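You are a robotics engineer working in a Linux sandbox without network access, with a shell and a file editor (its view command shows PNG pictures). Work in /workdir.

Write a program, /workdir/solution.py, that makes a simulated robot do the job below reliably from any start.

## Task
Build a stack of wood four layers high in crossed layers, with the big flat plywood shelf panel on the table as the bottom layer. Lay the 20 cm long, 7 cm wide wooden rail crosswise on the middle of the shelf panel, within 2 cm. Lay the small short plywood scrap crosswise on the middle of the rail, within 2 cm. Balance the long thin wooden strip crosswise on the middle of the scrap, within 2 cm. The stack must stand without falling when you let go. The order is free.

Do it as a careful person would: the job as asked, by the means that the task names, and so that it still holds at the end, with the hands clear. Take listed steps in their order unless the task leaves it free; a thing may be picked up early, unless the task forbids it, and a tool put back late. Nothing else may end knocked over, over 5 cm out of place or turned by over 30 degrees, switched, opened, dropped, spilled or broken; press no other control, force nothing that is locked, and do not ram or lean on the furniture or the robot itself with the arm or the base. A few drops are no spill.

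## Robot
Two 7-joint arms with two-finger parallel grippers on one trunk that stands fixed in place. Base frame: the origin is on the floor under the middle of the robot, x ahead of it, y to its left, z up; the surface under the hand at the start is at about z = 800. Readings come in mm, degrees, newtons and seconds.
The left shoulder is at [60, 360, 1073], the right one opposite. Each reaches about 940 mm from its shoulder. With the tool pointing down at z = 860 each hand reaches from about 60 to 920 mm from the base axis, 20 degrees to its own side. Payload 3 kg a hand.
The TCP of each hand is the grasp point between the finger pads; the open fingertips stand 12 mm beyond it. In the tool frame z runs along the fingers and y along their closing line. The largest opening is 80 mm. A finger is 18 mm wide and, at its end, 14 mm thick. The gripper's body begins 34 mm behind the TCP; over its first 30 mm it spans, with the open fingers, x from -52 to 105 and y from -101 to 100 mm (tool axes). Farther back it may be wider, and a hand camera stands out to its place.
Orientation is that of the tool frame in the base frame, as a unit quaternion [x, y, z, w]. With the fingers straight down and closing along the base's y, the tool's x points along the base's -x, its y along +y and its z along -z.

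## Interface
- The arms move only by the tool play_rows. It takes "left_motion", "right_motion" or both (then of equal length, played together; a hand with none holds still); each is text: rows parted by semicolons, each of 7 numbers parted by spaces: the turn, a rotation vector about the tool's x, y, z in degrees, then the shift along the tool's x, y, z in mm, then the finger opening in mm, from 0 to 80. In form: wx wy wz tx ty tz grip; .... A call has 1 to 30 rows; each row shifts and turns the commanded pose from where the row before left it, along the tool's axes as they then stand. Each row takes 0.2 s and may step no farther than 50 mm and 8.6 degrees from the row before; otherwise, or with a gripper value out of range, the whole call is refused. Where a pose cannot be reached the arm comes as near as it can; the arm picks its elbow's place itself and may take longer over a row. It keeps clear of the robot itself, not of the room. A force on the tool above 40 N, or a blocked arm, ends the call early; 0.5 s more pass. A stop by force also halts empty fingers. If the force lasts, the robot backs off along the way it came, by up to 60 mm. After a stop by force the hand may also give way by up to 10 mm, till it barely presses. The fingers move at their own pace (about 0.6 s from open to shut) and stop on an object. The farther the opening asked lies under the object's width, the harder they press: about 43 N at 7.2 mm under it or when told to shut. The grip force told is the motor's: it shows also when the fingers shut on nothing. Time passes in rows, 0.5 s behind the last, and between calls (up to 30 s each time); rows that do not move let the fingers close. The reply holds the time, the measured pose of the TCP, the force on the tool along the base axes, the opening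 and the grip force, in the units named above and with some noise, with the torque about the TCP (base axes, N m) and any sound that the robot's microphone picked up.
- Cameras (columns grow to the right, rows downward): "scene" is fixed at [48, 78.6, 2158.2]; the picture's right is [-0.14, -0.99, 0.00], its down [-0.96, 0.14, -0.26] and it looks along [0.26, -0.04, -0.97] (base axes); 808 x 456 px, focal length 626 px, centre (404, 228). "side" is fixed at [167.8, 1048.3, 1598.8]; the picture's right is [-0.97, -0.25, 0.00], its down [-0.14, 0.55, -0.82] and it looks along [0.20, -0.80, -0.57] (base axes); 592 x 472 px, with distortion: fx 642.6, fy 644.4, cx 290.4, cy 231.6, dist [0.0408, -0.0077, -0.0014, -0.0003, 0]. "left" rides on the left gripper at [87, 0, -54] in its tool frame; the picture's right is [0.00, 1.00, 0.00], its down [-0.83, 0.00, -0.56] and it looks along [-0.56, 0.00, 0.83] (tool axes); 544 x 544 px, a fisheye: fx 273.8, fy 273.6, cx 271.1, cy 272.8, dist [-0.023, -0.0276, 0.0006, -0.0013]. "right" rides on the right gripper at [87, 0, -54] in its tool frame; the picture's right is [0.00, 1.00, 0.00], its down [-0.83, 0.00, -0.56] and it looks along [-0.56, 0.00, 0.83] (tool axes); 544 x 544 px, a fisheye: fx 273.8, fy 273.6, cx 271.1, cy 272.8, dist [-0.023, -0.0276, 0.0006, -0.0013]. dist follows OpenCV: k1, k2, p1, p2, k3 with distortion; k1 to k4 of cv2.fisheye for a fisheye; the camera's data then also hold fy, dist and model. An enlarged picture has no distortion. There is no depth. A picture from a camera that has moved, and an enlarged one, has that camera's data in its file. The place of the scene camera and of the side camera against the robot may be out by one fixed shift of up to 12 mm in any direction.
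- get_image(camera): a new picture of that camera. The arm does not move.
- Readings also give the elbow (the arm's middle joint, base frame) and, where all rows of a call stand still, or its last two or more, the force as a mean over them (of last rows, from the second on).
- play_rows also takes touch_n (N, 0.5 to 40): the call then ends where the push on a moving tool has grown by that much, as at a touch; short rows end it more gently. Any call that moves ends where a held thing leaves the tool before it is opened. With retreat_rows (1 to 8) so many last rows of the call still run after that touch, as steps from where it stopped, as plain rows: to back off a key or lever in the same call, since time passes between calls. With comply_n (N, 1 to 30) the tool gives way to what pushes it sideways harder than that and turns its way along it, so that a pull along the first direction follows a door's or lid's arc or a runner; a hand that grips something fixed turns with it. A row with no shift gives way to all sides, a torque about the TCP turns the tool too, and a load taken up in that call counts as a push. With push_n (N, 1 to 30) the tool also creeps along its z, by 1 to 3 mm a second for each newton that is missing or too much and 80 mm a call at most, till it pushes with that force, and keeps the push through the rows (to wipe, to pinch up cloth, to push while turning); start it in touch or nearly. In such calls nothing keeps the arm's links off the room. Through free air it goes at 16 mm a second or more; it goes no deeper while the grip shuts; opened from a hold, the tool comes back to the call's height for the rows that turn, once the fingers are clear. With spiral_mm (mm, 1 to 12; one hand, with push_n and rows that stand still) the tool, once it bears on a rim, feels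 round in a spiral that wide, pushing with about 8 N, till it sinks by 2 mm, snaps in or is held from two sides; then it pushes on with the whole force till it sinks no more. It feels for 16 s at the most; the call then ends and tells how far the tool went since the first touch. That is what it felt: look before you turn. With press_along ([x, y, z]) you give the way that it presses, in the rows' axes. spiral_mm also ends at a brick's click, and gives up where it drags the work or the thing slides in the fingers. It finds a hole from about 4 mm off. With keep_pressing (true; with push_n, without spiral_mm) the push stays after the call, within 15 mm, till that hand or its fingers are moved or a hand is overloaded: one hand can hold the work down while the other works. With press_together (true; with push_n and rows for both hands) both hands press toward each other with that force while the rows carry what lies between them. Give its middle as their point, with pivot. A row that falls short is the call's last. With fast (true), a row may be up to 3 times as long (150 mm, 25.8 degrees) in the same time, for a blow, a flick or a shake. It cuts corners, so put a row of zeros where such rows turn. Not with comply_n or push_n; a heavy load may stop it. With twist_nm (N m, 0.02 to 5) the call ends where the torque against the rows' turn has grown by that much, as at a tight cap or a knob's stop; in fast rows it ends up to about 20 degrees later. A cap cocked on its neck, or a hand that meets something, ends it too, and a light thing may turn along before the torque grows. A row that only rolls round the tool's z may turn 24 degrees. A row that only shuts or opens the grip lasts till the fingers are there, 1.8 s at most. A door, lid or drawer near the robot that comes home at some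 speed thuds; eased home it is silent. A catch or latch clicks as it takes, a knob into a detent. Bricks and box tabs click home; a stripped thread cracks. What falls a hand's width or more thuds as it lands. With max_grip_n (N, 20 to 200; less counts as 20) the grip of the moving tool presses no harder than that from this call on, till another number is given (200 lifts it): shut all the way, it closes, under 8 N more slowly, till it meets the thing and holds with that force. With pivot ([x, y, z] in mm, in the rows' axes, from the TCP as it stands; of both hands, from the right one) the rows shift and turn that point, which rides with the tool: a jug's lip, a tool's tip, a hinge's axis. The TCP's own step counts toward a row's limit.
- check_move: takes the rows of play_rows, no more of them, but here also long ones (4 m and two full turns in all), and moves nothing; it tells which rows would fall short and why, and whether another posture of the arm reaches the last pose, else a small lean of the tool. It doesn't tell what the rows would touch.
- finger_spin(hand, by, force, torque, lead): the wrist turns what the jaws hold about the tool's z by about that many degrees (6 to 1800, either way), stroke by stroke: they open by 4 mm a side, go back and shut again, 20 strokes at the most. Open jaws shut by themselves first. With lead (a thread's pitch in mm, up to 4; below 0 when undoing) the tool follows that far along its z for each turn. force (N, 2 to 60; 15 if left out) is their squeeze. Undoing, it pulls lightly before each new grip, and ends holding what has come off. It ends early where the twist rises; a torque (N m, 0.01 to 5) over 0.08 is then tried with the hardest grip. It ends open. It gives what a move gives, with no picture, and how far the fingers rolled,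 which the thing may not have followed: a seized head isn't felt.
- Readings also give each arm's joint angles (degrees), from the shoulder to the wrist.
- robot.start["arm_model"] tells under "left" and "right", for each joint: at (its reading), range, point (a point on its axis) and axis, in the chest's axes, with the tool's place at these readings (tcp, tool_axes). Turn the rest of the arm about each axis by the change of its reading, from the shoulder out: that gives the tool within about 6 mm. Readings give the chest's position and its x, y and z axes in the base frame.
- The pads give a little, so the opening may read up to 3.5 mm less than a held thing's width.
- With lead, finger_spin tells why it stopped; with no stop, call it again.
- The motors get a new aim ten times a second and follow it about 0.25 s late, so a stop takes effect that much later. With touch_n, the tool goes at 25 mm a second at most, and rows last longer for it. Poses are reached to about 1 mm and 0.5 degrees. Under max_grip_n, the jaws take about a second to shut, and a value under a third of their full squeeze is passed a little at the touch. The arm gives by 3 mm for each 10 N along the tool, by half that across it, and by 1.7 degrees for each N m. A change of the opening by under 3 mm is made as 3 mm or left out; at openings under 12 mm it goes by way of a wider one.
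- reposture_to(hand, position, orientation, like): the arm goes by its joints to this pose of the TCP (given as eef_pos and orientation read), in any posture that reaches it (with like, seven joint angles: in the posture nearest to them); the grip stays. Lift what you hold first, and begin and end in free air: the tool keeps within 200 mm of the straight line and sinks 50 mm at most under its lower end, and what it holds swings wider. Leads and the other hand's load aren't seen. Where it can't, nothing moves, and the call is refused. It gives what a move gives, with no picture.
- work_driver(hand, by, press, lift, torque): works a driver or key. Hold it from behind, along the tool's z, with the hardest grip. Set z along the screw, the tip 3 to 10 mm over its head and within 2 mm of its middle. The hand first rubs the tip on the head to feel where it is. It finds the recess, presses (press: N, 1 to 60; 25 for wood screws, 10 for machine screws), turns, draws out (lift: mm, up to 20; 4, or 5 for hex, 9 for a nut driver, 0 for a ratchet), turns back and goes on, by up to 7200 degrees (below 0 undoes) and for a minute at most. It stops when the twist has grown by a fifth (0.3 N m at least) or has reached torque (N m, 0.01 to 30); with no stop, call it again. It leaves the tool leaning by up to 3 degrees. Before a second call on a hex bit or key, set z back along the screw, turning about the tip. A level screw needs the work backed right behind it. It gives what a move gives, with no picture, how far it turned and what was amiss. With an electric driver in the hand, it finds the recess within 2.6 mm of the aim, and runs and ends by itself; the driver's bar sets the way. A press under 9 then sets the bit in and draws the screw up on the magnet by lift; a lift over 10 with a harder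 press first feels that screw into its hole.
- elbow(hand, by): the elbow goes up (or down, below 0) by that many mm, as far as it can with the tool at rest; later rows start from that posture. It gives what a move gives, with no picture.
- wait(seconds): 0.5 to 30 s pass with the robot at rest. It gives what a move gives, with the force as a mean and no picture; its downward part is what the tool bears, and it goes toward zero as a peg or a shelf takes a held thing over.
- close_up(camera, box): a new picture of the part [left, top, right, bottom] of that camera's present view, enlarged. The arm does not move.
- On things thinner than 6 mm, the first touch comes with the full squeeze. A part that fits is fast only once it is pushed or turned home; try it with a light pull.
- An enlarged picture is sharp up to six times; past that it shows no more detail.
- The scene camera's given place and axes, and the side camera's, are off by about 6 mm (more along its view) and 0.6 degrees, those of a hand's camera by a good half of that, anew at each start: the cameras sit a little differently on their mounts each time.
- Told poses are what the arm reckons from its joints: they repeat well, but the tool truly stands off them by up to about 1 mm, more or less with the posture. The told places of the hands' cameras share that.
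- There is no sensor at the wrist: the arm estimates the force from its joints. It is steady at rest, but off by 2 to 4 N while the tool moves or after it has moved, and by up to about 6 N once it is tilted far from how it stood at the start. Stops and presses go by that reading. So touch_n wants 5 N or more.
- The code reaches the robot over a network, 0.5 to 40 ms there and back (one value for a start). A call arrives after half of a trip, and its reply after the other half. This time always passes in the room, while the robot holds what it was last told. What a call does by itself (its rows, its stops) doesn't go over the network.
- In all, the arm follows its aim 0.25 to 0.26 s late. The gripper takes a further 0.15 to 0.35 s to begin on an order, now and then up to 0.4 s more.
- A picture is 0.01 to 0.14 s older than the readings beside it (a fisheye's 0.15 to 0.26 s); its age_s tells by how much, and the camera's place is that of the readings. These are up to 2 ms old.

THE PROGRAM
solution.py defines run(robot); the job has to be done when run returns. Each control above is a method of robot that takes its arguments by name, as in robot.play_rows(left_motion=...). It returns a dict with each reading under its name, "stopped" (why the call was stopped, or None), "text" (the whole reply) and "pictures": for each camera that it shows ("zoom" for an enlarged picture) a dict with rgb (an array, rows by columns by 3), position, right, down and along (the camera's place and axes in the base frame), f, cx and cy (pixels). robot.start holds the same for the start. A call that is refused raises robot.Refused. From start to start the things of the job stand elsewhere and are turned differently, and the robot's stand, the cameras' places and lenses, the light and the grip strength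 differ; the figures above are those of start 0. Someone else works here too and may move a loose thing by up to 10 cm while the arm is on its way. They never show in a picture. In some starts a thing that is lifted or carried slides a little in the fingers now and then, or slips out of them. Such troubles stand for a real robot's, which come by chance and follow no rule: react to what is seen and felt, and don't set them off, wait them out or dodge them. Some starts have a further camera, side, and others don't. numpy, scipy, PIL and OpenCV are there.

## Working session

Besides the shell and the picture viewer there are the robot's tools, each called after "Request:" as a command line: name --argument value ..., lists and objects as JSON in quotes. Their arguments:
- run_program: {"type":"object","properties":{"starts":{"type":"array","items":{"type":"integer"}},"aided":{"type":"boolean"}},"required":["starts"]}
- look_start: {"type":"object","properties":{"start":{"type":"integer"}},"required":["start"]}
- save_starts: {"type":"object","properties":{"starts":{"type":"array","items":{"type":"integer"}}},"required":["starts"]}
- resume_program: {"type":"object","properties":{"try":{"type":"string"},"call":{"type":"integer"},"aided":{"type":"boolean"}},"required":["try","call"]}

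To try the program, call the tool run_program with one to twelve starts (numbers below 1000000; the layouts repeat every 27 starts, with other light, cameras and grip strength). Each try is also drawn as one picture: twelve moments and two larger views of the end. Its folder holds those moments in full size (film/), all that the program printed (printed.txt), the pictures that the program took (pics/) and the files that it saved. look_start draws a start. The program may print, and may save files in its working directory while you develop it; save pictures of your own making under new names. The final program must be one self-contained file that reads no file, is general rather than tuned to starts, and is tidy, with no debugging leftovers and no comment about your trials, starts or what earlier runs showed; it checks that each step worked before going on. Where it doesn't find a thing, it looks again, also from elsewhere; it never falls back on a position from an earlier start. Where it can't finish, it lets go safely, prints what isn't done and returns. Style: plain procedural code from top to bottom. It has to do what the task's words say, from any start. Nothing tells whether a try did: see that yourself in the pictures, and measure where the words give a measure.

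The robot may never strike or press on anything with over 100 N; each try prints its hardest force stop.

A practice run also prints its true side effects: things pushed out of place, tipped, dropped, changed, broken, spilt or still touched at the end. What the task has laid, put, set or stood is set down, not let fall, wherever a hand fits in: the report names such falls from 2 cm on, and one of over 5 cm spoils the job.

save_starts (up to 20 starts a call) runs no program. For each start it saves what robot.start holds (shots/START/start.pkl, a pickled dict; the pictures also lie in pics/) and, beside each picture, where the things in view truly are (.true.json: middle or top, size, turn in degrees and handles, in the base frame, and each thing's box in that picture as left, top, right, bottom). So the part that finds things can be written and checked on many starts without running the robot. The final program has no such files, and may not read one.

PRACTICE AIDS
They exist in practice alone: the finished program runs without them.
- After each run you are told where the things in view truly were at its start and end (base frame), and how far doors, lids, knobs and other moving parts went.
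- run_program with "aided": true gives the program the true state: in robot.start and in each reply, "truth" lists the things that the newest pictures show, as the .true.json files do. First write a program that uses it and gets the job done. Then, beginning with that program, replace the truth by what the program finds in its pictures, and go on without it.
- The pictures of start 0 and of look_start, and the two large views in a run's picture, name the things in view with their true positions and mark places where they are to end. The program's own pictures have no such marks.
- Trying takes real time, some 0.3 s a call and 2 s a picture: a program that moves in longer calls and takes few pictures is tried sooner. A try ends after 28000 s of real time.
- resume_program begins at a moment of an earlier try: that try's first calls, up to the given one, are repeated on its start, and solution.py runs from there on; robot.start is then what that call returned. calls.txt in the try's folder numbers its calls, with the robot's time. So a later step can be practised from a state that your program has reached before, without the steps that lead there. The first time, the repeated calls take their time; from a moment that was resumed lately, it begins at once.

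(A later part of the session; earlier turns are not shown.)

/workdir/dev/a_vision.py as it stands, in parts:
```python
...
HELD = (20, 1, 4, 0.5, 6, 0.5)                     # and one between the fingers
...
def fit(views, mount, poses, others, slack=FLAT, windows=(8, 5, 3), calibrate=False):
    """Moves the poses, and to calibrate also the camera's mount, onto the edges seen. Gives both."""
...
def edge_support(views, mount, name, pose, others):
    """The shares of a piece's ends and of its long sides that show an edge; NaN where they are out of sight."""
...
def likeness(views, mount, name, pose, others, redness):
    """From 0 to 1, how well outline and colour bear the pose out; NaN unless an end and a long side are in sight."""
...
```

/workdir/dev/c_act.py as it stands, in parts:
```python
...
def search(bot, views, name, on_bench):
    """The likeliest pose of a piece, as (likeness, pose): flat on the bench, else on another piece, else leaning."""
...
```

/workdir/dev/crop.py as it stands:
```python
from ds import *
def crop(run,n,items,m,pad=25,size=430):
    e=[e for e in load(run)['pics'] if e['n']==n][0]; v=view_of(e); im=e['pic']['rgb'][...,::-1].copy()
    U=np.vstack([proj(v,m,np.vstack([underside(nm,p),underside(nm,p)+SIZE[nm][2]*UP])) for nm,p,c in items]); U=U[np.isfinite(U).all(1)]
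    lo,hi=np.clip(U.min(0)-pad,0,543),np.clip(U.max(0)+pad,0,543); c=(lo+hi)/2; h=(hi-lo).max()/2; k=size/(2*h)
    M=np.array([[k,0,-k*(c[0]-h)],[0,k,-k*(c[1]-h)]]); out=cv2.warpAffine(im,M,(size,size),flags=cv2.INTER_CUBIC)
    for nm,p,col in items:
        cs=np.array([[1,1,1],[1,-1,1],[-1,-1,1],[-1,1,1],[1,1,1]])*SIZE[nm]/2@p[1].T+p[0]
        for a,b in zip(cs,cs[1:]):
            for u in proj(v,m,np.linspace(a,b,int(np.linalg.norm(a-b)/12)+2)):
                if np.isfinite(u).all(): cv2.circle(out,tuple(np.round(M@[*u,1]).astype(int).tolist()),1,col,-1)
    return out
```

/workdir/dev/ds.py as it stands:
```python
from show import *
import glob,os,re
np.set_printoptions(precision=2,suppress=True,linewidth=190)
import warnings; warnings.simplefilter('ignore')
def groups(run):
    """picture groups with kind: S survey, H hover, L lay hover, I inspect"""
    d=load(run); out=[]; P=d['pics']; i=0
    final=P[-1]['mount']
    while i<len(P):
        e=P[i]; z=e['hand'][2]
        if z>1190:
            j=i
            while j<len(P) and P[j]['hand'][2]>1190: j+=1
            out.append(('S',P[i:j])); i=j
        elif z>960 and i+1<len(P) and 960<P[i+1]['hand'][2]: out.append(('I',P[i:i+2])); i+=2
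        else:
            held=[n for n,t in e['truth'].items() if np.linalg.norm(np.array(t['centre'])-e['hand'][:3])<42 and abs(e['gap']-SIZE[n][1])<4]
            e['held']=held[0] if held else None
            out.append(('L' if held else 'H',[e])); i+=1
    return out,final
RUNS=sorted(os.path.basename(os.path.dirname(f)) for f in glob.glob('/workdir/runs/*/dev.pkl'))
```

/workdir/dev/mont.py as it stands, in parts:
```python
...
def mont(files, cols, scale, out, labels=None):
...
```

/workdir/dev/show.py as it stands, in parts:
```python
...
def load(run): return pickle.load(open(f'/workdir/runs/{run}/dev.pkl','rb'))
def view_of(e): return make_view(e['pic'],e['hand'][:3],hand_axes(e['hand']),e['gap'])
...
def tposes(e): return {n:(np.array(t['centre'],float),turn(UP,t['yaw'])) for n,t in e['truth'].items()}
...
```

Request:
run_program --starts '[34,48,52,44,62,58,63,64]' --aided true

```text
start 34: the program ran to its end; ended at 250 s after 130 calls; force stops 0; side effects: none; picture: runs/010_start34/film.png
truly, at the start (base frame, mm): fir rail middle [406.0, 396.0, 809.0], turned -180.0 degrees; plywood shelf panel middle [367.0, -100.0, 809.0], turned 94.0 degrees; plywood scrap middle [614.0, 377.0, 809.0], turned 180.0 degrees; fir trim strip middle [535.0, 298.0, 806.0], turned 180.0 degrees; beige impact driver square bit middle [727.0, 92.0, 1008.0], turned to 0.0 degrees (shut 0.0, open 360.0); brad nailer middle [606.0, 109.0, 966.0], turned 78.0 degrees; beige brad nailer trigger middle [600.0, 81.0, 960.0], slid to -0.0 (shut 0.0, open 7.0); beige impact driver direction switch middle [783.0, -11.0, 971.0], slid to 4.0 (shut -4.0, open 4.0); impact driver middle [788.0, -11.0, 942.0], turned 120.0 degrees; beige impact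 driver trigger middle [785.0, -7.0, 949.0], slid to -0.0 (shut 0.0, open 7.0); beige brad nailer depth dial middle [647.0, 199.0, 1068.0], turned to 90.0 degrees (shut 0.0, open 180.0); screw carton first flap middle [778.0, 197.0, 1030.0], turned to 55.0 degrees (shut 0.0, open 170.0); beige brad nailer safety tip middle [632.0, 232.0, 1058.0], slid to -0.0 (shut 0.0, open 7.0); glue bottle middle [695.0, -6.0, 817.0], turned -12.0 degrees; battery pack middle [595.0, 59.0, 821.0], turned 78.0 degrees; pack one left latch middle [760.0, -41.0, 824.0], turned to -0.0 degrees (shut 0.0, open 8.0)
truly, at the end (base frame, mm): fir rail middle [367.0, -100.0, 827.0], turned -175.0 degrees; plywood shelf panel middle [367.0, -100.0, 809.0], turned 94.0 degrees; plywood scrap middle [367.0, -101.0, 845.0], turned 95.0 degrees; fir trim strip middle [366.0, -102.0, 860.0], turned -176.0 degrees; beige brad nailer trigger middle [600.0, 81.0, 960.0], slid to -0.0 (shut 0.0, open 7.0); brad nailer middle [606.0, 109.0, 966.0], turned 78.0 degrees; pack two left latch middle [556.0, 67.0, 824.0], turned to -0.0 degrees (shut 0.0, open 8.0); battery pack middle [595.0, 59.0, 821.0], turned 78.0 degrees; beige brad nailer depth dial middle [647.0, 199.0, 1068.0], turned to 90.0 degrees (shut 0.0, open 180.0); beige brad nailer safety tip middle [632.0, 232.0, 1058.0], slid to -0.0 (shut 0.0, open 7.0); tape measure middle [565.0, 215.0, 833.0], turned 160.0 degrees; beige impact driver square bit middle [727.0, 92.0, 1008.0], turned to 0.0 degrees (shut 0.0, open 360.0); glue bottle middle [695.0, -6.0, 817.0], turned -12.0 degrees; glue bottle cap middle [709.0, 60.0, 817.0], turned -12.0 degrees; beige impact driver direction switch middle [783.0, -11.0, 971.0], slid to 4.0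 (shut -4.0, open 4.0); beige impact driver trigger middle [785.0, -7.0, 949.0], slid to -0.0 (shut 0.0, open 7.0)
truly, parts that move: beige impact driver square bit turns from 0 (shut) to 360 (open) degrees: 0 at the start, 0 to 0 on the way, 0 at the end; beige brad nailer trigger slides from 0 (shut) to 7 (open) mm: -0 at the start, -0 to -0 on the way, -0 at the end; beige impact driver direction switch slides from -4 (shut) to 4 (open) mm: 4 at the start, 4 to 4 on the way, 4 at the end; beige impact driver trigger slides from 0 (shut) to 7 (open) mm: -0 at the start, -0 to -0 on the way, -0 at the end; beige brad nailer depth dial turns from 0 (shut) to 180 (open) degrees: 90 at the start, 90 to 90 on the way, 90 at the end; screw carton first flap turns from 0 (shut) to 170 (open) degrees: 55 at the start, 55 to 55 on the way, 55 at the end; beige brad nailer safety tip slides from 0 (shut) to 7 (open) mm: -0 at the start, -0 to -0 on the way, -0 at the end; pack one left latch turns from 0 (shut) to 8 (open) degrees: -0 at the start, -0 to -0 on the way, -0 at the end
The stack stands.
calls 130 surveys 2 real 301

start 48: the program ran to its end; ended at 236 s after 114 calls; force stops 0; side effects: none; picture: runs/010_start48/film.png
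truly, at the start (base frame, mm): fir rail middle [320.0, 160.0, 809.0], turned -180.0 degrees; plywood shelf panel middle [360.0, -170.0, 809.0], turned 90.0 degrees; plywood scrap middle [670.0, 311.0, 809.0], turned 180.0 degrees; fir trim strip middle [454.0, 349.0, 806.0], turned 180.0 degrees; beige impact driver square bit middle [677.0, 42.0, 1008.0], turned to 0.0 degrees (shut 0.0, open 360.0); beige impact driver direction switch middle [733.0, -61.0, 971.0], slid to 4.0 (shut -4.0, open 4.0); impact driver middle [738.0, -61.0, 942.0], turned 120.0 degrees; beige impact driver trigger middle [735.0, -57.0, 949.0], slid to -0.0 (shut 0.0, open 7.0); brad nailer middle [556.0, 59.0, 966.0], turned 78.0 degrees; beige brad nailer trigger middle [550.0, 31.0, 960.0], slid to -0.0 (shut 0.0, open 7.0); screw carton first flap middle [728.0, 147.0, 1030.0], turned to 55.0 degrees (shut 0.0, open 170.0); beige brad nailer depth dial middle [597.0, 149.0, 1068.0], turned to 90.0 degrees (shut 0.0, open 180.0); pack one left latch middle [710.0, -91.0, 824.0], turned to -0.0 degrees (shut 0.0, open 8.0); glue bottle middle [645.0, -56.0, 817.0], turned -12.0 degrees; beige brad nailer safety tip middle [582.0, 182.0, 1058.0], slid to -0.0 (shut 0.0, open 7.0); battery pack middle [744.0, -71.0, 821.0], turned 120.0 degrees
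truly, at the end (base frame, mm): fir rail middle [363.0, -168.0, 827.0], turned 180.0 degrees; plywood shelf panel middle [360.0, -170.0, 809.0], turned 90.0 degrees; plywood scrap middle [364.0, -170.0, 845.0], turned -90.0 degrees; fir trim strip middle [364.0, -171.0, 860.0], turned 180.0 degrees; beige brad nailer trigger middle [550.0, 31.0, 960.0], slid to -0.0 (shut 0.0, open 7.0); brad nailer middle [556.0, 59.0, 966.0], turned 78.0 degrees; pack two left latch middle [506.0, 17.0, 824.0], turned to -0.0 degrees (shut 0.0, open 8.0); battery pack middle [545.0, 9.0, 821.0], turned 78.0 degrees; pack two right latch middle [584.0, 1.0, 824.0], turned to -0.0 degrees (shut 0.0, open 8.0); beige brad nailer depth dial middle [597.0, 149.0, 1068.0], turned to 90.0 degrees (shut 0.0, open 180.0); beige impact driver square bit middle [677.0, 42.0, 1008.0], turned to 0.0 degrees (shut 0.0, open 360.0); glue bottle middle [645.0, -56.0, 817.0], turned -12.0 degrees; beige brad nailer safety tip middle [582.0, 182.0, 1058.0], slid to -0.0 (shut 0.0, open 7.0); tape measure middle [515.0, 165.0, 833.0], turned 160.0 degrees; beige impact driver direction switch middle [733.0, -61.0, 971.0], slid to 4.0 (shut -4.0, open 4.0); glue bottle cap middle [659.0, 10.0, 817.0], turned -12.0 degrees
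truly, parts that move: beige impact driver square bit turns from 0 (shut) to 360 (open) degrees: 0 at the start, 0 to 0 on the way, 0 at the end; beige impact driver direction switch slides from -4 (shut) to 4 (open) mm: 4 at the start, 4 to 4 on the way, 4 at the end; beige impact driver trigger slides from 0 (shut) to 7 (open) mm: -0 at the start, -0 to -0 on the way, -0 at the end; beige brad nailer trigger slides from 0 (shut) to 7 (open) mm: -0 at the start, -0 to -0 on the way, -0 at the end; screw carton first flap turns from 0 (shut) to 170 (open) degrees: 55 at the start, 55 to 55 on the way, 55 at the end; beige brad nailer depth dial turns from 0 (shut) to 180 (open) degrees: 90 at the start, 90 to 90 on the way, 90 at the end; pack one left latch turns from 0 (shut) to 8 (open) degrees: -0 at the start, -0 to -0 on the way, -0 at the end; beige brad nailer safety tip slides from 0 (shut) to 7 (open) mm: -0 at the start, -0 to -0 on the way, -0 at the end
The stack stands.
calls 114 surveys 1 real 283

start 52: the program ran to its end; ended at 242 s after 122 calls; force stops 0; side effects: none; picture: runs/010_start52/film.png
truly, at the start (base frame, mm): fir rail middle [485.0, 298.0, 809.0], turned -180.0 degrees; plywood shelf panel middle [360.0, -170.0, 809.0], turned 90.0 degrees; plywood scrap middle [718.0, 362.0, 809.0], turned 180.0 degrees; fir trim strip middle [349.0, 361.0, 806.0], turned 180.0 degrees; brad nailer middle [556.0, 59.0, 966.0], turned 78.0 degrees; beige brad nailer trigger middle [550.0, 31.0, 960.0], slid to -0.0 (shut 0.0, open 7.0); pack two left latch middle [506.0, 17.0, 824.0], turned to -0.0 degrees (shut 0.0, open 8.0); battery pack middle [545.0, 9.0, 821.0], turned 78.0 degrees; beige brad nailer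 depth dial middle [597.0, 149.0, 1068.0], turned to 90.0 degrees (shut 0.0, open 180.0); beige brad nailer safety tip middle [582.0, 182.0, 1058.0], slid to -0.0 (shut 0.0, open 7.0); pack two right latch middle [584.0, 1.0, 824.0], turned to -0.0 degrees (shut 0.0, open 8.0); beige impact driver square bit middle [677.0, 42.0, 1008.0], turned to 0.0 degrees (shut 0.0, open 360.0); tape measure middle [515.0, 165.0, 833.0], turned 160.0 degrees; glue bottle middle [645.0, -56.0, 817.0], turned -12.0 degrees; glue bottle cap middle [659.0, 10.0, 817.0], turned -12.0 degrees; beige impact driver direction switch middle [733.0, -61.0, 971.0], slid to 4.0 (shut -4.0, open 4.0)
truly, at the end (base frame, mm): fir rail middle [359.0, -170.0, 827.0], turned -180.0 degrees; plywood shelf panel middle [360.0, -170.0, 809.0], turned 90.0 degrees; plywood scrap middle [359.0, -173.0, 845.0], turned 90.0 degrees; fir trim strip middle [358.0, -174.0, 860.0], turned -179.0 degrees; beige brad nailer trigger middle [550.0, 31.0, 960.0], slid to -0.0 (shut 0.0, open 7.0); brad nailer middle [556.0, 59.0, 966.0], turned 78.0 degrees; pack two left latch middle [506.0, 17.0, 824.0], turned to -0.0 degrees (shut 0.0, open 8.0); battery pack middle [545.0, 9.0, 821.0], turned 78.0 degrees; pack two right latch middle [584.0, 1.0, 824.0], turned to -0.0 degrees (shut 0.0, open 8.0); beige brad nailer depth dial middle [597.0, 149.0, 1068.0], turned to 90.0 degrees (shut 0.0, open 180.0); beige impact driver square bit middle [677.0, 42.0, 1008.0], turned to 0.0 degrees (shut 0.0, open 360.0); glue bottle middle [645.0, -56.0, 817.0], turned -12.0 degrees; beige brad nailer safety tip middle [582.0, 182.0, 1058.0], slid to -0.0 (shut 0.0, open 7.0); tape measure middle [515.0, 165.0, 833.0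], turned 160.0 degrees; beige impact driver direction switch middle [733.0, -61.0, 971.0], slid to 4.0 (shut -4.0, open 4.0); glue bottle cap middle [659.0, 10.0, 817.0], turned -12.0 degrees
truly, parts that move: beige brad nailer trigger slides from 0 (shut) to 7 (open) mm: -0 at the start, -0 to -0 on the way, -0 at the end; pack two left latch turns from 0 (shut) to 8 (open) degrees: -0 at the start, -0 to -0 on the way, -0 at the end; beige brad nailer depth dial turns from 0 (shut) to 180 (open) degrees: 90 at the start, 90 to 90 on the way, 90 at the end; beige brad nailer safety tip slides from 0 (shut) to 7 (open) mm: -0 at the start, -0 to -0 on the way, -0 at the end; pack two right latch turns from 0 (shut) to 8 (open) degrees: -0 at the start, -0 to -0 on the way, -0 at the end; beige impact driver square bit turns from 0 (shut) to 360 (open) degrees: 0 at the start, 0 to 0 on the way, 0 at the end; beige impact driver direction switch slides from -4 (shut) to 4 (open) mm: 4 at the start, 4 to 4 on the way, 4 at the end; screw carton lid turns from 0 (shut) to 175 (open) degrees: 147.1 at the start, 147.1 to 147.1 on the way, 147.1 at the end
The stack stands.
calls 122 surveys 1 real 274

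start 44: the program ran to its end; ended at 186 s after 99 calls; force stops 0; side effects: none; picture: runs/010_start44/film.png
truly, at the start (base frame, mm): fir rail middle [311.0, 138.0, 809.0], turned -180.0 degrees; plywood shelf panel middle [360.0, -170.0, 809.0], turned 90.0 degrees; plywood scrap middle [571.0, 265.0, 809.0], turned 180.0 degrees; fir trim strip middle [416.0, 356.0, 806.0], turned 180.0 degrees; beige brad nailer trigger middle [550.0, 31.0, 960.0], slid to -0.0 (shut 0.0, open 7.0); brad nailer middle [556.0, 59.0, 966.0], turned 78.0 degrees; pack two left latch middle [506.0, 17.0, 824.0], turned to -0.0 degrees (shut 0.0, open 8.0); battery pack middle [545.0, 9.0, 821.0], turned 78.0 degrees; pack two right latch middle [584.0, 1.0, 824.0], turned to -0.0 degrees (shut 0.0, open 8.0); beige brad nailer depth dial middle [597.0, 149.0, 1068.0], turned to 90.0 degrees (shut 0.0, open 180.0); beige impact driver square bit middle [677.0, 42.0, 1008.0], turned to 0.0 degrees (shut 0.0, open 360.0); tape measure middle [515.0, 165.0, 833.0], turned 160.0 degrees; beige brad nailer safety tip middle [582.0, 182.0, 1058.0], slid to -0.0 (shut 0.0, open 7.0); glue bottle middle [645.0, -56.0, 817.0], turned -12.0 degrees; glue bottle cap middle [659.0, 10.0, 817.0], turned -12.0 degrees; beige impact driver trigger middle [735.0, -57.0, 949.0], slid to -0.0 (shut 0.0, open 7.0)
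truly, at the end (base frame, mm): fir rail middle [360.0, -169.0, 827.0], turned -180.0 degrees; plywood shelf panel middle [360.0, -170.0, 809.0], turned 90.0 degrees; plywood scrap middle [362.0, -167.0, 845.0], turned 90.0 degrees; fir trim strip middle [361.0, -167.0, 860.0], turned 180.0 degrees; beige brad nailer trigger middle [550.0, 31.0, 960.0], slid to -0.0 (shut 0.0, open 7.0); brad nailer middle [556.0, 59.0, 966.0], turned 78.0 degrees; pack two left latch middle [506.0, 17.0, 824.0], turned to -0.0 degrees (shut 0.0, open 8.0); battery pack middle [545.0, 9.0, 821.0], turned 78.0 degrees; pack two right latch middle [584.0, 1.0, 824.0], turned to -0.0 degrees (shut 0.0, open 8.0); beige brad nailer depth dial middle [597.0, 149.0, 1068.0], turned to 90.0 degrees (shut 0.0, open 180.0); beige impact driver square bit middle [677.0, 42.0, 1008.0], turned to 0.0 degrees (shut 0.0, open 360.0); beige brad nailer safety tip middle [582.0, 182.0, 1058.0], slid to -0.0 (shut 0.0, open 7.0); glue bottle middle [645.0, -56.0, 817.0], turned -12.0 degrees; tape measure middle [515.0, 165.0, 833.0], turned 160.0 degrees; beige impact driver direction switch middle [733.0, -61.0, 971.0], slid to 4.0 (shut -4.0, open 4.0); glue bottle cap middle [659.0, 10.0, 817.0], turned -12.0 degrees
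truly, parts that move: beige brad nailer trigger slides from 0 (shut) to 7 (open) mm: -0 at the start, -0 to -0 on the way, -0 at the end; pack two left latch turns from 0 (shut) to 8 (open) degrees: -0 at the start, -0 to -0 on the way, -0 at the end; pack two right latch turns from 0 (shut) to 8 (open) degrees: -0 at the start, -0 to -0 on the way, -0 at the end; beige brad nailer depth dial turns from 0 (shut) to 180 (open) degrees: 90 at the start, 90 to 90 on the way, 90 at the end; beige impact driver square bit turns from 0 (shut) to 360 (open) degrees: 0 at the start, 0 to 0 on the way, 0 at the end; beige brad nailer safety tip slides from 0 (shut) to 7 (open) mm: -0 at the start, -0 to -0 on the way, -0 at the end; beige impact driver trigger slides from 0 (shut) to 7 (open) mm: -0 at the start, -0 to -0 on the way, -0 at the end; screw carton lid turns from 0 (shut) to 175 (open) degrees: 147.1 at the start, 147.1 to 147.1 on the way, 147.1 at the end
The stack stands.
calls 99 surveys 1 real 221

start 62: the program ran to its end; ended at 195 s after 102 calls; force stops 0; side effects: none; picture: runs/010_start62/film.png
truly, at the start (base frame, mm): fir rail middle [411.0, 186.0, 809.0], turned -180.0 degrees; plywood shelf panel middle [369.0, -170.0, 809.0], turned -88.0 degrees; plywood scrap middle [759.0, 414.0, 809.0], turned -180.0 degrees; fir trim strip middle [410.0, 344.0, 806.0], turned -180.0 degrees; beige brad nailer trigger middle [600.0, 82.0, 960.0], slid to -0.0 (shut 0.0, open 7.0); brad nailer middle [606.0, 110.0, 966.0], turned 78.0 degrees; pack two left latch middle [556.0, 67.0, 824.0], turned to -0.0 degrees (shut 0.0, open 8.0); battery pack middle [595.0, 59.0, 821.0], turned 78.0 degrees; beige brad nailer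 safety tip middle [632.0, 232.0, 1058.0], slid to -0.0 (shut 0.0, open 7.0); beige impact driver square bit middle [727.0, 92.0, 1008.0], turned to 0.0 degrees (shut 0.0, open 360.0); tape measure middle [565.0, 215.0, 833.0], turned 160.0 degrees; glue bottle middle [695.0, -5.0, 817.0], turned -12.0 degrees; screw carton lid middle [706.0, 267.0, 1035.0], turned to 147.1 degrees (shut 0.0, open 175.0); beige brad nailer depth dial middle [647.0, 199.0, 1068.0], turned to 90.0 degrees (shut 0.0, open 180.0); beige impact driver trigger middle [786.0, -6.0, 949.0], slid to -0.0 (shut 0.0, open 7.0); impact driver middle [788.0, -11.0, 942.0], turned 121.0 degrees
truly, at the end (base frame, mm): fir rail middle [370.0, -168.0, 827.0], turned -178.0 degrees; plywood shelf panel middle [369.0, -170.0, 809.0], turned -88.0 degrees; plywood scrap middle [369.0, -169.0, 845.0], turned 93.0 degrees; fir trim strip middle [369.0, -168.0, 860.0], turned -177.0 degrees; beige brad nailer trigger middle [600.0, 82.0, 960.0], slid to -0.0 (shut 0.0, open 7.0); brad nailer middle [606.0, 110.0, 966.0], turned 78.0 degrees; pack two left latch middle [556.0, 67.0, 824.0], turned to -0.0 degrees (shut 0.0, open 8.0); battery pack middle [595.0, 59.0, 821.0], turned 78.0 degrees; glue bottle middle [695.0, -5.0, 817.0], turned -12.0 degrees; beige brad nailer depth dial middle [647.0, 199.0, 1068.0], turned to 90.0 degrees (shut 0.0, open 180.0); beige impact driver square bit middle [727.0, 92.0, 1008.0], turned to 0.0 degrees (shut 0.0, open 360.0); tape measure middle [565.0, 215.0, 833.0], turned 160.0 degrees; beige brad nailer safety tip middle [632.0, 232.0, 1058.0], slid to -0.0 (shut 0.0, open 7.0); glue bottle cap middle [709.0, 61.0, 817.0], turned -12.0 degrees; beige impact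 driver trigger middle [786.0, -6.0, 949.0], slid to -0.0 (shut 0.0, open 7.0)
truly, parts that move: beige brad nailer trigger slides from 0 (shut) to 7 (open) mm: -0 at the start, -0 to -0 on the way, -0 at the end; pack two left latch turns from 0 (shut) to 8 (open) degrees: -0 at the start, -0 to -0 on the way, -0 at the end; beige brad nailer safety tip slides from 0 (shut) to 7 (open) mm: -0 at the start, -0 to -0 on the way, -0 at the end; beige impact driver square bit turns from 0 (shut) to 360 (open) degrees: 0 at the start, 0 to 0 on the way, 0 at the end; screw carton lid turns from 0 (shut) to 175 (open) degrees: 147.1 at the start, 147.1 to 147.1 on the way, 147.1 at the end; beige brad nailer depth dial turns from 0 (shut) to 180 (open) degrees: 90 at the start, 90 to 90 on the way, 90 at the end; beige impact driver trigger slides from 0 (shut) to 7 (open) mm: -0 at the start, -0 to -0 on the way, -0 at the end; pack one left latch turns from 0 (shut) to 8 (open) degrees: -0 at the start, -0 to -0 on the way, -0 at the end
The stack stands.
calls 102 surveys 1 real 230

start 58: the program ran to its end; ended at 194 s after 99 calls; force stops 0; side effects: none; picture: runs/010_start58/film.png
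truly, at the start (base frame, mm): fir rail middle [426.0, 297.0, 809.0], turned -180.0 degrees; plywood shelf panel middle [372.0, -119.0, 809.0], turned 89.0 degrees; plywood scrap middle [716.0, 356.0, 809.0], turned 180.0 degrees; fir trim strip middle [457.0, 233.0, 806.0], turned 180.0 degrees; brad nailer middle [606.0, 59.0, 966.0], turned 78.0 degrees; beige brad nailer trigger middle [600.0, 31.0, 960.0], slid to -0.0 (shut 0.0, open 7.0); beige brad nailer depth dial middle [647.0, 149.0, 1068.0], turned to 90.0 degrees (shut 0.0, open 180.0); beige brad nailer safety tip middle [632.0, 182.0, 1058.0], slid to -0.0 (shut 0.0, open 7.0); pack two left latch middle [556.0, 17.0, 824.0], turned to -0.0 degrees (shut 0.0, open 8.0); beige impact driver square bit middle [727.0, 42.0, 1008.0], turned to 0.0 degrees (shut 0.0, open 360.0); battery pack middle [595.0, 9.0, 821.0], turned 78.0 degrees; tape measure middle [565.0, 165.0, 833.0], turned 160.0 degrees; screw carton lid middle [706.0, 217.0, 1035.0], turned to 147.1 degrees (shut 0.0, open 175.0); glue bottle middle [695.0, -56.0, 817.0], turned -12.0 degrees; beige impact driver trigger middle [785.0, -57.0, 949.0], slid to -0.0 (shut 0.0, open 7.0); impact driver middle [788.0, -61.0, 942.0], turned 120.0 degrees
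truly, at the end (base frame, mm): fir rail middle [370.0, -119.0, 827.0], turned 178.0 degrees; plywood shelf panel middle [372.0, -119.0, 809.0], turned 89.0 degrees; plywood scrap middle [371.0, -116.0, 845.0], turned 88.0 degrees; fir trim strip middle [370.0, -115.0, 860.0], turned 178.0 degrees; brad nailer middle [606.0, 59.0, 966.0], turned 78.0 degrees; pack two left latch middle [556.0, 17.0, 824.0], turned to -0.0 degrees (shut 0.0, open 8.0); battery pack middle [595.0, 9.0, 821.0], turned 78.0 degrees; beige brad nailer depth dial middle [647.0, 149.0, 1068.0], turned to 90.0 degrees (shut 0.0, open 180.0); beige brad nailer safety tip middle [632.0, 182.0, 1058.0], slid to -0.0 (shut 0.0, open 7.0); tape measure middle [565.0, 165.0, 833.0], turned 160.0 degrees; beige impact driver square bit middle [727.0, 42.0, 1008.0], turned to 0.0 degrees (shut 0.0, open 360.0); glue bottle middle [695.0, -56.0, 817.0], turned -12.0 degrees; glue bottle cap middle [709.0, 10.0, 817.0], turned -12.0 degrees; beige impact driver direction switch middle [783.0, -61.0, 971.0], slid to 4.0 (shut -4.0, open 4.0); beige impact driver trigger middle [785.0, -57.0, 949.0], slid to -0.0 (shut 0.0, open 7.0); screw carton lid middle [706.0, 217.0, 1035.0], turned to 147.1 degrees (shut 0.0, open 175.0)
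truly, parts that move: beige brad nailer trigger slides from 0 (shut) to 7 (open) mm: -0 at the start, -0 to -0 on the way, -0 at the end; beige brad nailer depth dial turns from 0 (shut) to 180 (open) degrees: 90 at the start, 90 to 90 on the way, 90 at the end; beige brad nailer safety tip slides from 0 (shut) to 7 (open) mm: -0 at the start, -0 to -0 on the way, -0 at the end; pack two left latch turns from 0 (shut) to 8 (open) degrees: -0 at the start, -0 to -0 on the way, -0 at the end; beige impact driver square bit turns from 0 (shut) to 360 (open) degrees: 0 at the start, 0 to 0 on the way, 0 at the end; screw carton lid turns from 0 (shut) to 175 (open) degrees: 147.1 at the start, 147.1 to 147.1 on the way, 147.1 at the end; beige impact driver trigger slides from 0 (shut) to 7 (open) mm: -0 at the start, -0 to -0 on the way, -0 at the end; screw carton second flap turns from 0 (shut) to 170 (open) degrees: 36 at the start, 36 to 36 on the way, 36 at the end
The stack stands.
calls 99 surveys 1 real 226

start 63: the program ran to its end; ended at 195 s after 97 calls; force stops 0; side effects: none; picture: runs/010_start63/film.png
truly, at the start (base frame, mm): fir rail middle [366.0, 179.0, 809.0], turned -180.0 degrees; plywood shelf panel middle [410.0, -120.0, 809.0], turned 90.0 degrees; plywood scrap middle [699.0, 407.0, 809.0], turned 180.0 degrees; fir trim strip middle [365.0, 317.0, 806.0], turned 180.0 degrees; brad nailer middle [606.0, 109.0, 966.0], turned 78.0 degrees; beige brad nailer trigger middle [600.0, 81.0, 960.0], slid to -0.0 (shut 0.0, open 7.0); pack two left latch middle [556.0, 67.0, 824.0], turned to -0.0 degrees (shut 0.0, open 8.0); beige brad nailer safety tip middle [632.0, 232.0, 1058.0], slid to -0.0 (shut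 0.0, open 7.0); battery pack middle [595.0, 59.0, 821.0], turned 78.0 degrees; screw carton lid middle [706.0, 267.0, 1035.0], turned to 147.1 degrees (shut 0.0, open 175.0); tape measure middle [565.0, 215.0, 833.0], turned 160.0 degrees; beige brad nailer depth dial middle [647.0, 199.0, 1068.0], turned to 90.0 degrees (shut 0.0, open 180.0); pack two right latch middle [634.0, 51.0, 824.0], turned to -0.0 degrees (shut 0.0, open 8.0); beige impact driver square bit middle [727.0, 92.0, 1008.0], turned to 0.0 degrees (shut 0.0, open 360.0); glue bottle middle [695.0, -6.0, 817.0], turned -12.0 degrees; beige impact driver direction switch middle [783.0, -11.0, 971.0], slid to 4.0 (shut -4.0, open 4.0)
truly, at the end (base frame, mm): fir rail middle [410.0, -118.0, 827.0], turned -180.0 degrees; plywood shelf panel middle [410.0, -120.0, 809.0], turned 90.0 degrees; plywood scrap middle [410.0, -118.0, 845.0], turned 90.0 degrees; fir trim strip middle [410.0, -117.0, 860.0], turned -179.0 degrees; beige brad nailer trigger middle [600.0, 81.0, 960.0], slid to -0.0 (shut 0.0, open 7.0); brad nailer middle [606.0, 109.0, 966.0], turned 78.0 degrees; pack two left latch middle [556.0, 67.0, 824.0], turned to -0.0 degrees (shut 0.0, open 8.0); battery pack middle [595.0, 59.0, 821.0], turned 78.0 degrees; pack two right latch middle [634.0, 51.0, 824.0], turned to -0.0 degrees (shut 0.0, open 8.0); beige brad nailer depth dial middle [647.0, 199.0, 1068.0], turned to 90.0 degrees (shut 0.0, open 180.0); beige impact driver square bit middle [727.0, 92.0, 1008.0], turned to 0.0 degrees (shut 0.0, open 360.0); glue bottle middle [695.0, -6.0, 817.0], turned -12.0 degrees; beige brad nailer safety tip middle [632.0, 232.0, 1058.0], slid to -0.0 (shut 0.0, open 7.0); tape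 measure middle [565.0, 215.0, 833.0], turned 160.0 degrees; beige impact driver direction switch middle [783.0, -11.0, 971.0], slid to 4.0 (shut -4.0, open 4.0); glue bottle cap middle [709.0, 60.0, 817.0], turned -12.0 degrees
truly, parts that move: beige brad nailer trigger slides from 0 (shut) to 7 (open) mm: -0 at the start, -0 to -0 on the way, -0 at the end; pack two left latch turns from 0 (shut) to 8 (open) degrees: -0 at the start, -0 to -0 on the way, -0 at the end; beige brad nailer safety tip slides from 0 (shut) to 7 (open) mm: -0 at the start, -0 to -0 on the way, -0 at the end; screw carton lid turns from 0 (shut) to 175 (open) degrees: 147.1 at the start, 147.1 to 147.1 on the way, 147.1 at the end; beige brad nailer depth dial turns from 0 (shut) to 180 (open) degrees: 90 at the start, 90 to 90 on the way, 90 at the end; pack two right latch turns from 0 (shut) to 8 (open) degrees: -0 at the start, -0 to -0 on the way, -0 at the end; beige impact driver square bit turns from 0 (shut) to 360 (open) degrees: 0 at the start, 0 to 0 on the way, 0 at the end; beige impact driver direction switch slides from -4 (shut) to 4 (open) mm: 4 at the start, 4 to 4 on the way, 4 at the end
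The stack stands.
calls 97 surveys 1 real 244

start 64: the program ran to its end; ended at 172 s after 93 calls; force stops 0; side effects: none; picture: runs/010_start64/film.png
truly, at the start (base frame, mm): fir rail middle [362.0, 177.0, 809.0], turned -180.0 degrees; plywood shelf panel middle [360.0, -120.0, 809.0], turned 90.0 degrees; plywood scrap middle [407.0, 272.0, 809.0], turned 180.0 degrees; fir trim strip middle [401.0, 343.0, 806.0], turned 180.0 degrees; beige brad nailer trigger middle [550.0, 81.0, 960.0], slid to -0.0 (shut 0.0, open 7.0); brad nailer middle [556.0, 109.0, 966.0], turned 78.0 degrees; beige brad nailer safety tip middle [582.0, 232.0, 1058.0], slid to -0.0 (shut 0.0, open 7.0); beige impact driver square bit middle [677.0, 92.0, 1008.0], turned to 0.0 degrees (shut 0.0, open 360.0); pack two left latch middle [506.0, 67.0, 824.0], turned to -0.0 degrees (shut 0.0, open 8.0); battery pack middle [545.0, 59.0, 821.0], turned 78.0 degrees; beige impact driver direction switch middle [733.0, -11.0, 971.0], slid to 4.0 (shut -4.0, open 4.0); impact driver middle [738.0, -11.0, 942.0], turned 120.0 degrees; beige impact driver trigger middle [735.0, -7.0, 949.0], slid to -0.0 (shut 0.0, open 7.0); beige brad nailer depth dial middle [597.0, 199.0, 1068.0], turned to 90.0 degrees (shut 0.0, open 180.0); glue bottle middle [645.0, -6.0, 817.0], turned -12.0 degrees; screw carton lid middle [656.0, 267.0, 1035.0], turned to 147.1 degrees (shut 0.0, open 175.0)
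truly, at the end (base frame, mm): fir rail middle [369.0, -120.0, 827.0], turned 180.0 degrees; plywood shelf panel middle [360.0, -120.0, 809.0], turned 90.0 degrees; plywood scrap middle [369.0, -119.0, 845.0], turned 89.0 degrees; fir trim strip middle [364.0, -117.0, 860.0], turned 179.0 degrees; beige brad nailer trigger middle [550.0, 81.0, 960.0], slid to -0.0 (shut 0.0, open 7.0); brad nailer middle [556.0, 109.0, 966.0], turned 78.0 degrees; pack two left latch middle [506.0, 67.0, 824.0], turned to -0.0 degrees (shut 0.0, open 8.0); battery pack middle [545.0, 59.0, 821.0], turned 78.0 degrees; beige brad nailer depth dial middle [597.0, 199.0, 1068.0], turned to 90.0 degrees (shut 0.0, open 180.0); beige impact driver square bit middle [677.0, 92.0, 1008.0], turned to 0.0 degrees (shut 0.0, open 360.0); glue bottle middle [645.0, -6.0, 817.0], turned -12.0 degrees; beige brad nailer safety tip middle [582.0, 232.0, 1058.0], slid to -0.0 (shut 0.0, open 7.0); tape measure middle [515.0, 215.0, 833.0], turned 160.0 degrees; beige impact driver direction switch middle [733.0, -11.0, 971.0], slid to 4.0 (shut -4.0, open 4.0); glue bottle cap middle [659.0, 60.0, 817.0], turned -12.0 degrees; beige impact driver trigger middle [735.0, -7.0, 949.0], slid to -0.0 (shut 0.0, open 7.0)
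truly, parts that move: beige brad nailer trigger slides from 0 (shut) to 7 (open) mm: -0 at the start, -0 to -0 on the way, -0 at the end; beige brad nailer safety tip slides from 0 (shut) to 7 (open) mm: -0 at the start, -0 to -0 on the way, -0 at the end; beige impact driver square bit turns from 0 (shut) to 360 (open) degrees: 0 at the start, 0 to 0 on the way, 0 at the end; pack two left latch turns from 0 (shut) to 8 (open) degrees: -0 at the start, -0 to -0 on the way, -0 at the end; beige impact driver direction switch slides from -4 (shut) to 4 (open) mm: 4 at the start, 4 to 4 on the way, 4 at the end; beige impact driver trigger slides from 0 (shut) to 7 (open) mm: -0 at the start, -0 to -0 on the way, -0 at the end; beige brad nailer depth dial turns from 0 (shut) to 180 (open) degrees: 90 at the start, 90 to 90 on the way, 90 at the end; screw carton lid turns from 0 (shut) to 175 (open) degrees: 147.1 at the start, 147.1 to 147.1 on the way, 147.1 at the end
The stack stands.
calls 93 surveys 1 real 207
```

```bash
cd /workdir/dev && cat > weak.sh <<'EOF'
#!/bin/bash
# only the notable lines of each run's log
for d in /workdir/runs/$1*; do echo "== $(basename $d)"; python - $d/log.txt <<'PY'
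import re,sys
for l in open(sys.argv[1]):
    l=re.sub(r'\s+',' ',l.strip()).replace('[ ','['); n=l.split()[0]
    if ' confirm ' in l:
        for m in re.finditer(r'(\w+) ([\d.]+) \[[^\]]*\] ?(?:err\(([^)]*)\))?',l.split('confirm')[1]):
            e=[float(x) for x in m[3].split()] if m[3] else [0]*4
            if float(m[2])<0.78 or max(abs(e[0]),abs(e[1]))>4: print(n,'confirm',m[1],m[2],m[3])
    elif ' candidates ' in l:
        v=sorted([float(x) for x in re.findall(r' (\d\.\d\d)',l)]+[0,0])[::-1]
        if v[0]<0.78 or v[1]>0.6: print(l[:150])
    elif ' aim ' in l:
        e=re.search(r'expected \[([^\]]*)\] tilt (\S+)',l)
        if 'False' in l or e and (max(abs(float(x)) for x in e[1].split())>3.2 or float(e[2])>1): print(l)
    elif ' laying_pose ' in l:
        if max(abs(float(x)) for x in re.search(r'change \[([^\]]*)\]',l)[1].split())>3: print(l)
    elif re.search('False|FAILED|NO PATH|NONE|parking|TILT|SOUND',l) or 'STOP' in l and 'force on the tool changed' not in l: print(l[:230])
PY
done
EOF
chmod +x weak.sh; ./weak.sh 010
```

```text
== 010_start34
[15] candidates strip views 2 base 800 0.96[531 295 806] 0.65[217 116 806] 0.06 0.27
[29] confirm rail 0.60 -68.3 33.0 0.5 1.0
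[29] confirm strip 0.38 -0.9 -0.8 0.0 -0.1
[34] confirm rail 0.53 -68.3 33.0 0.5 1.0
[34] inspect False
[47] confirm rail 0.31 -68.3 33.0 0.5 1.0
[47] candidates rail views 2 base 800 0.72[448 357 810] 0.05 0.39 0.13 0.03
[47] candidates rail views 2 base 818 0.05 0.04 0.00
[47] candidates rail views 2 base 818 0.28 0.18 0.47 0.42
[47] candidates rail views 2 base 812 0.03 0.41 0.28
[47] candidates rail views 2 base 809
[47] candidates rail views 2 base 809 0.15 0.02 0.02
[47] candidates rail views 2 base 803
[61] confirm scrap 0.00 -1.2 -0.3 0.0 -0.2
== 010_start44
[27] confirm panel 0.96 4.6 2.0 -0.2 -0.0
[27] confirm rail 0.90 4.6 1.2 0.5 0.1
[27] confirm strip 0.85 4.8 1.0 0.0 -0.0
== 010_start48
[15] candidates scrap views 2 base 800 0.70[668 306 809] 0.22 0.06 0.09
[15] candidates scrap views 2 base 818 0.19 0.31 0.00
[15] candidates scrap views 2 base 819 0.34 0.22 0.12 0.38
[15] candidates scrap views 2 base 809 0.11
[15] candidates scrap views 2 base 810 0.41 0.14 -0.02
[15] candidates strip views 2 base 800 0.56[454 345 806] 0.01
[15] candidates strip views 2 base 818 0.17 0.31 0.02
[15] candidates strip views 2 base 819 0.16 0.31 0.18 0.00
[15] candidates strip views 2 base 818 0.37 0.29
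[15] candidates strip views 2 base 809
[15] candidates strip views 2 base 810 -0.10
[15] candidates strip views 2 base 809
[27] confirm rail 0.85 1.5 -4.7 0.5 0.1
[27] confirm scrap 0.75 -2.0 -3.4 0.0 -0.2
[27] candidates strip views 4 base 800 0.63[454 345 806] 0.03
[27] candidates strip views 4 base 818 0.34 0.11
[27] candidates strip views 4 base 819 0.33 0.15
[27] candidates strip views 4 base 818
[27] candidates strip views 4 base 809 0.00
[27] candidates strip views 4 base 810 -0.10 0.03
[27] candidates strip views 4 base 809 0.29
[34] confirm panel 0.73 -0.5 0.2 -0.2 -0.0
== 010_start52
[15] candidates scrap views 2 base 800 0.48 0.10 0.00 0.03
[15] candidates scrap views 2 base 818 0.03 0.02 0.30 0.19
[15] candidates scrap views 2 base 819 0.52[424 282 828] 0.42
[15] candidates scrap views 2 base 809 -0.07 0.21 -0.10 0.14
[15] candidates scrap views 2 base 810 0.25
[27] confirm rail 0.77 -4.7 -1.0 0.5 -0.2
[27] confirm strip 0.76 -5.1 -0.9 0.0 -0.2
[27] candidates scrap views 4 base 800 0.71[716 363 809] 0.00 0.00 0.03 0.01
[27] candidates scrap views 4 base 818 0.01
[27] candidates scrap views 4 base 819
[27] candidates scrap views 4 base 812 0.24 0.35 0.27 0.27
[27] candidates scrap views 4 base 809 -0.08
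[27] candidates scrap views 4 base 810
[27] candidates scrap views 4 base 803
== 010_start58
[14] candidates panel views 2 base 800 0.98[373 -120 809] 0.27 0.62[318 -118 809] 0.24 0.25
[14] candidates scrap views 2 base 800 0.08 0.30 0.76[716 354 809] 0.09
[14] candidates scrap views 2 base 818
[14] candidates scrap views 2 base 819 0.54[376 281 828] 0.58[474 281 828]
[14] candidates scrap views 2 base 809
[14] candidates scrap views 2 base 810 0.43
[36] confirm strip 0.00 0.3 -0.6 0.0 -0.2
== 010_start62
[15] candidates scrap views 2 base 800 0.27 0.60[755 415 809] 0.35 0.51[224 -155 809]
[15] candidates scrap views 2 base 818 0.41 0.50[231 64 827]
[15] candidates scrap views 2 base 819 0.41 0.34 0.32 0.43
[15] candidates scrap views 2 base 809 0.35
[15] candidates scrap views 2 base 810
[27] confirm panel 0.75 -2.2 3.1 -0.2 -0.2
[27] confirm rail 0.76 -1.4 1.6 0.5 0.1
[27] confirm scrap 0.75 -0.9 1.6 0.0 -0.5
[27] confirm strip 0.76 -1.5 2.4 0.0 -0.2
== 010_start63
[15] candidates rail views 2 base 800 0.88[368 179 810] 0.61[368 160 810] 0.27 0.04
[15] candidates scrap views 2 base 800 0.18 0.50 0.12
[15] candidates scrap views 2 base 818 0.55[417 169 827]
[15] candidates scrap views 2 base 819 0.55[416 169 828] 0.00 0.30 0.00 0.37
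[15] candidates scrap views 2 base 809 0.45 0.40
[15] candidates scrap views 2 base 810 0.45 0.40 -0.10 -0.10
[27] candidates scrap views 4 base 800 0.18 0.73[701 405 809] 0.01
[27] candidates scrap views 4 base 818 0.36 0.01 0.26
[27] candidates scrap views 4 base 819 0.36 0.42 0.32 0.25
[27] candidates scrap views 4 base 812 0.32 0.44 0.35 0.35 0.27
[27] candidates scrap views 4 base 809
[27] candidates scrap views 4 base 810 -0.10
[27] candidates scrap views 4 base 803 0.22
== 010_start64
[14] candidates rail views 2 base 800 1.00[361 177 810] 0.66[361 162 810] 0.36 0.22
[39] confirm scrap 0.77 1.6 -0.7 0.0 -6.7
[46] laying_pose held [8.1 0.3 8.3] pitch -8.4; change [9.3 -0.3 0.4 0.3 0.4 0.2]
[85] laying_pose held [-6.2 -0.9 6.4] pitch -2.3; change [-6. 1. -3.5 0.1 -5.7 -0. ]
```

```bash
cd /workdir/dev && grep -h ' aim ' ../runs/010*/log.txt | sed -e 's/.*expected//' -e 's/  */ /g' | paste -s -d';' ; python - <<'EOF'
from crop import *
ims=[];L=[]
d=load('010_start64'); m=d['pics'][-1]['mount']
for e in d['pics']:
    if e['n'] in (46,85):
        n='rail' if e['n']==46 else 'strip'; t=tposes(e)[n]; v=view_of(e); p=fit([v],m,{n:t},{},HELD,(12,6,3))[0][n]
        print(n,p[0]-t[0],[ (round(likeness([v],m,n,q,{},np.nan),2),edge_support([v],m,n,q,{})) for q in (t,p)])
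        ims.append(crop('010_start64',e['n'],[(n,t,(255,0,0)),(n,p,(0,0,255))],m,size=480)); L.append(n)
d=load('010_start48'); m=d['pics'][-1]['mount']
for e in d['pics'][0:12:3]:
    t=tposes(d['pics'][11])['strip']; v=view_of(e); ims.append(crop('010_start48',e['n'],[('strip',t,(255,0,0))],m,size=480)); L.append(e['n'])
    print(edge_support([v],m,'strip',t,{}),likeness([v],m,'strip',t,{},np.nan))
mont(ims,3,1,'m1.png',L)
EOF
```

```text
 [-0.5 0.2 -0.5] tilt 0; [-1.1 0.4 -0.5] tilt 0; [-0. 0.3 -0.1] tilt 1; [ 2.3 -0.2 1. ] tilt 0; [ 2.2 -1. -0.6] tilt 0; [2.1 0.9 1. ] tilt 0; [-0.7 0.2 0. ] tilt 0; [-0.3 0.2 0.2] tilt 0; [-1.3 0.6 -0.4] tilt 0; [ 0.2 0.2 -0.4] tilt 0; [-1.1 0.3 -0.5] tilt 0; [-0.2 0.3 -0.7] tilt 0; [-0.2 0.3 -0.9] tilt 0; [ 1.7 -0.3 -0.1] tilt 0; [ 1.8 -0.2 -0.4] tilt 0; [-0.1 0.3 -0.3] tilt 1; [-1. -0.4 -0.4] tilt 1; [-1. -0.4 -0.1] tilt 0; [-0.4 -0.1 -0.2] tilt 0; [-0.7 0.5 -0.5] tilt 0; [-0.7 -0. 0.2] tilt 0; [ 0.4 0.6 -0.3] tilt 0; [ 0.3 -0.4 0.3] tilt 0; [ 0.6 0.8 -0.1] tilt 1
rail [-8.34  0.59 -1.02] [(np.float64(1.0), array([1., 1.])), (np.float64(1.0), array([1., 1.]))]
strip [0.7  0.79 0.43] [(np.float64(0.7), array([1.  , 0.62])), (np.float64(0.88), array([1.  , 0.86]))]
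[0.95 1.  ] 0.9617929048836231
[0.56 0.09] 0.206939737778157
[nan nan] nan
[0.74 1.  ] 0.8045854295293491
```

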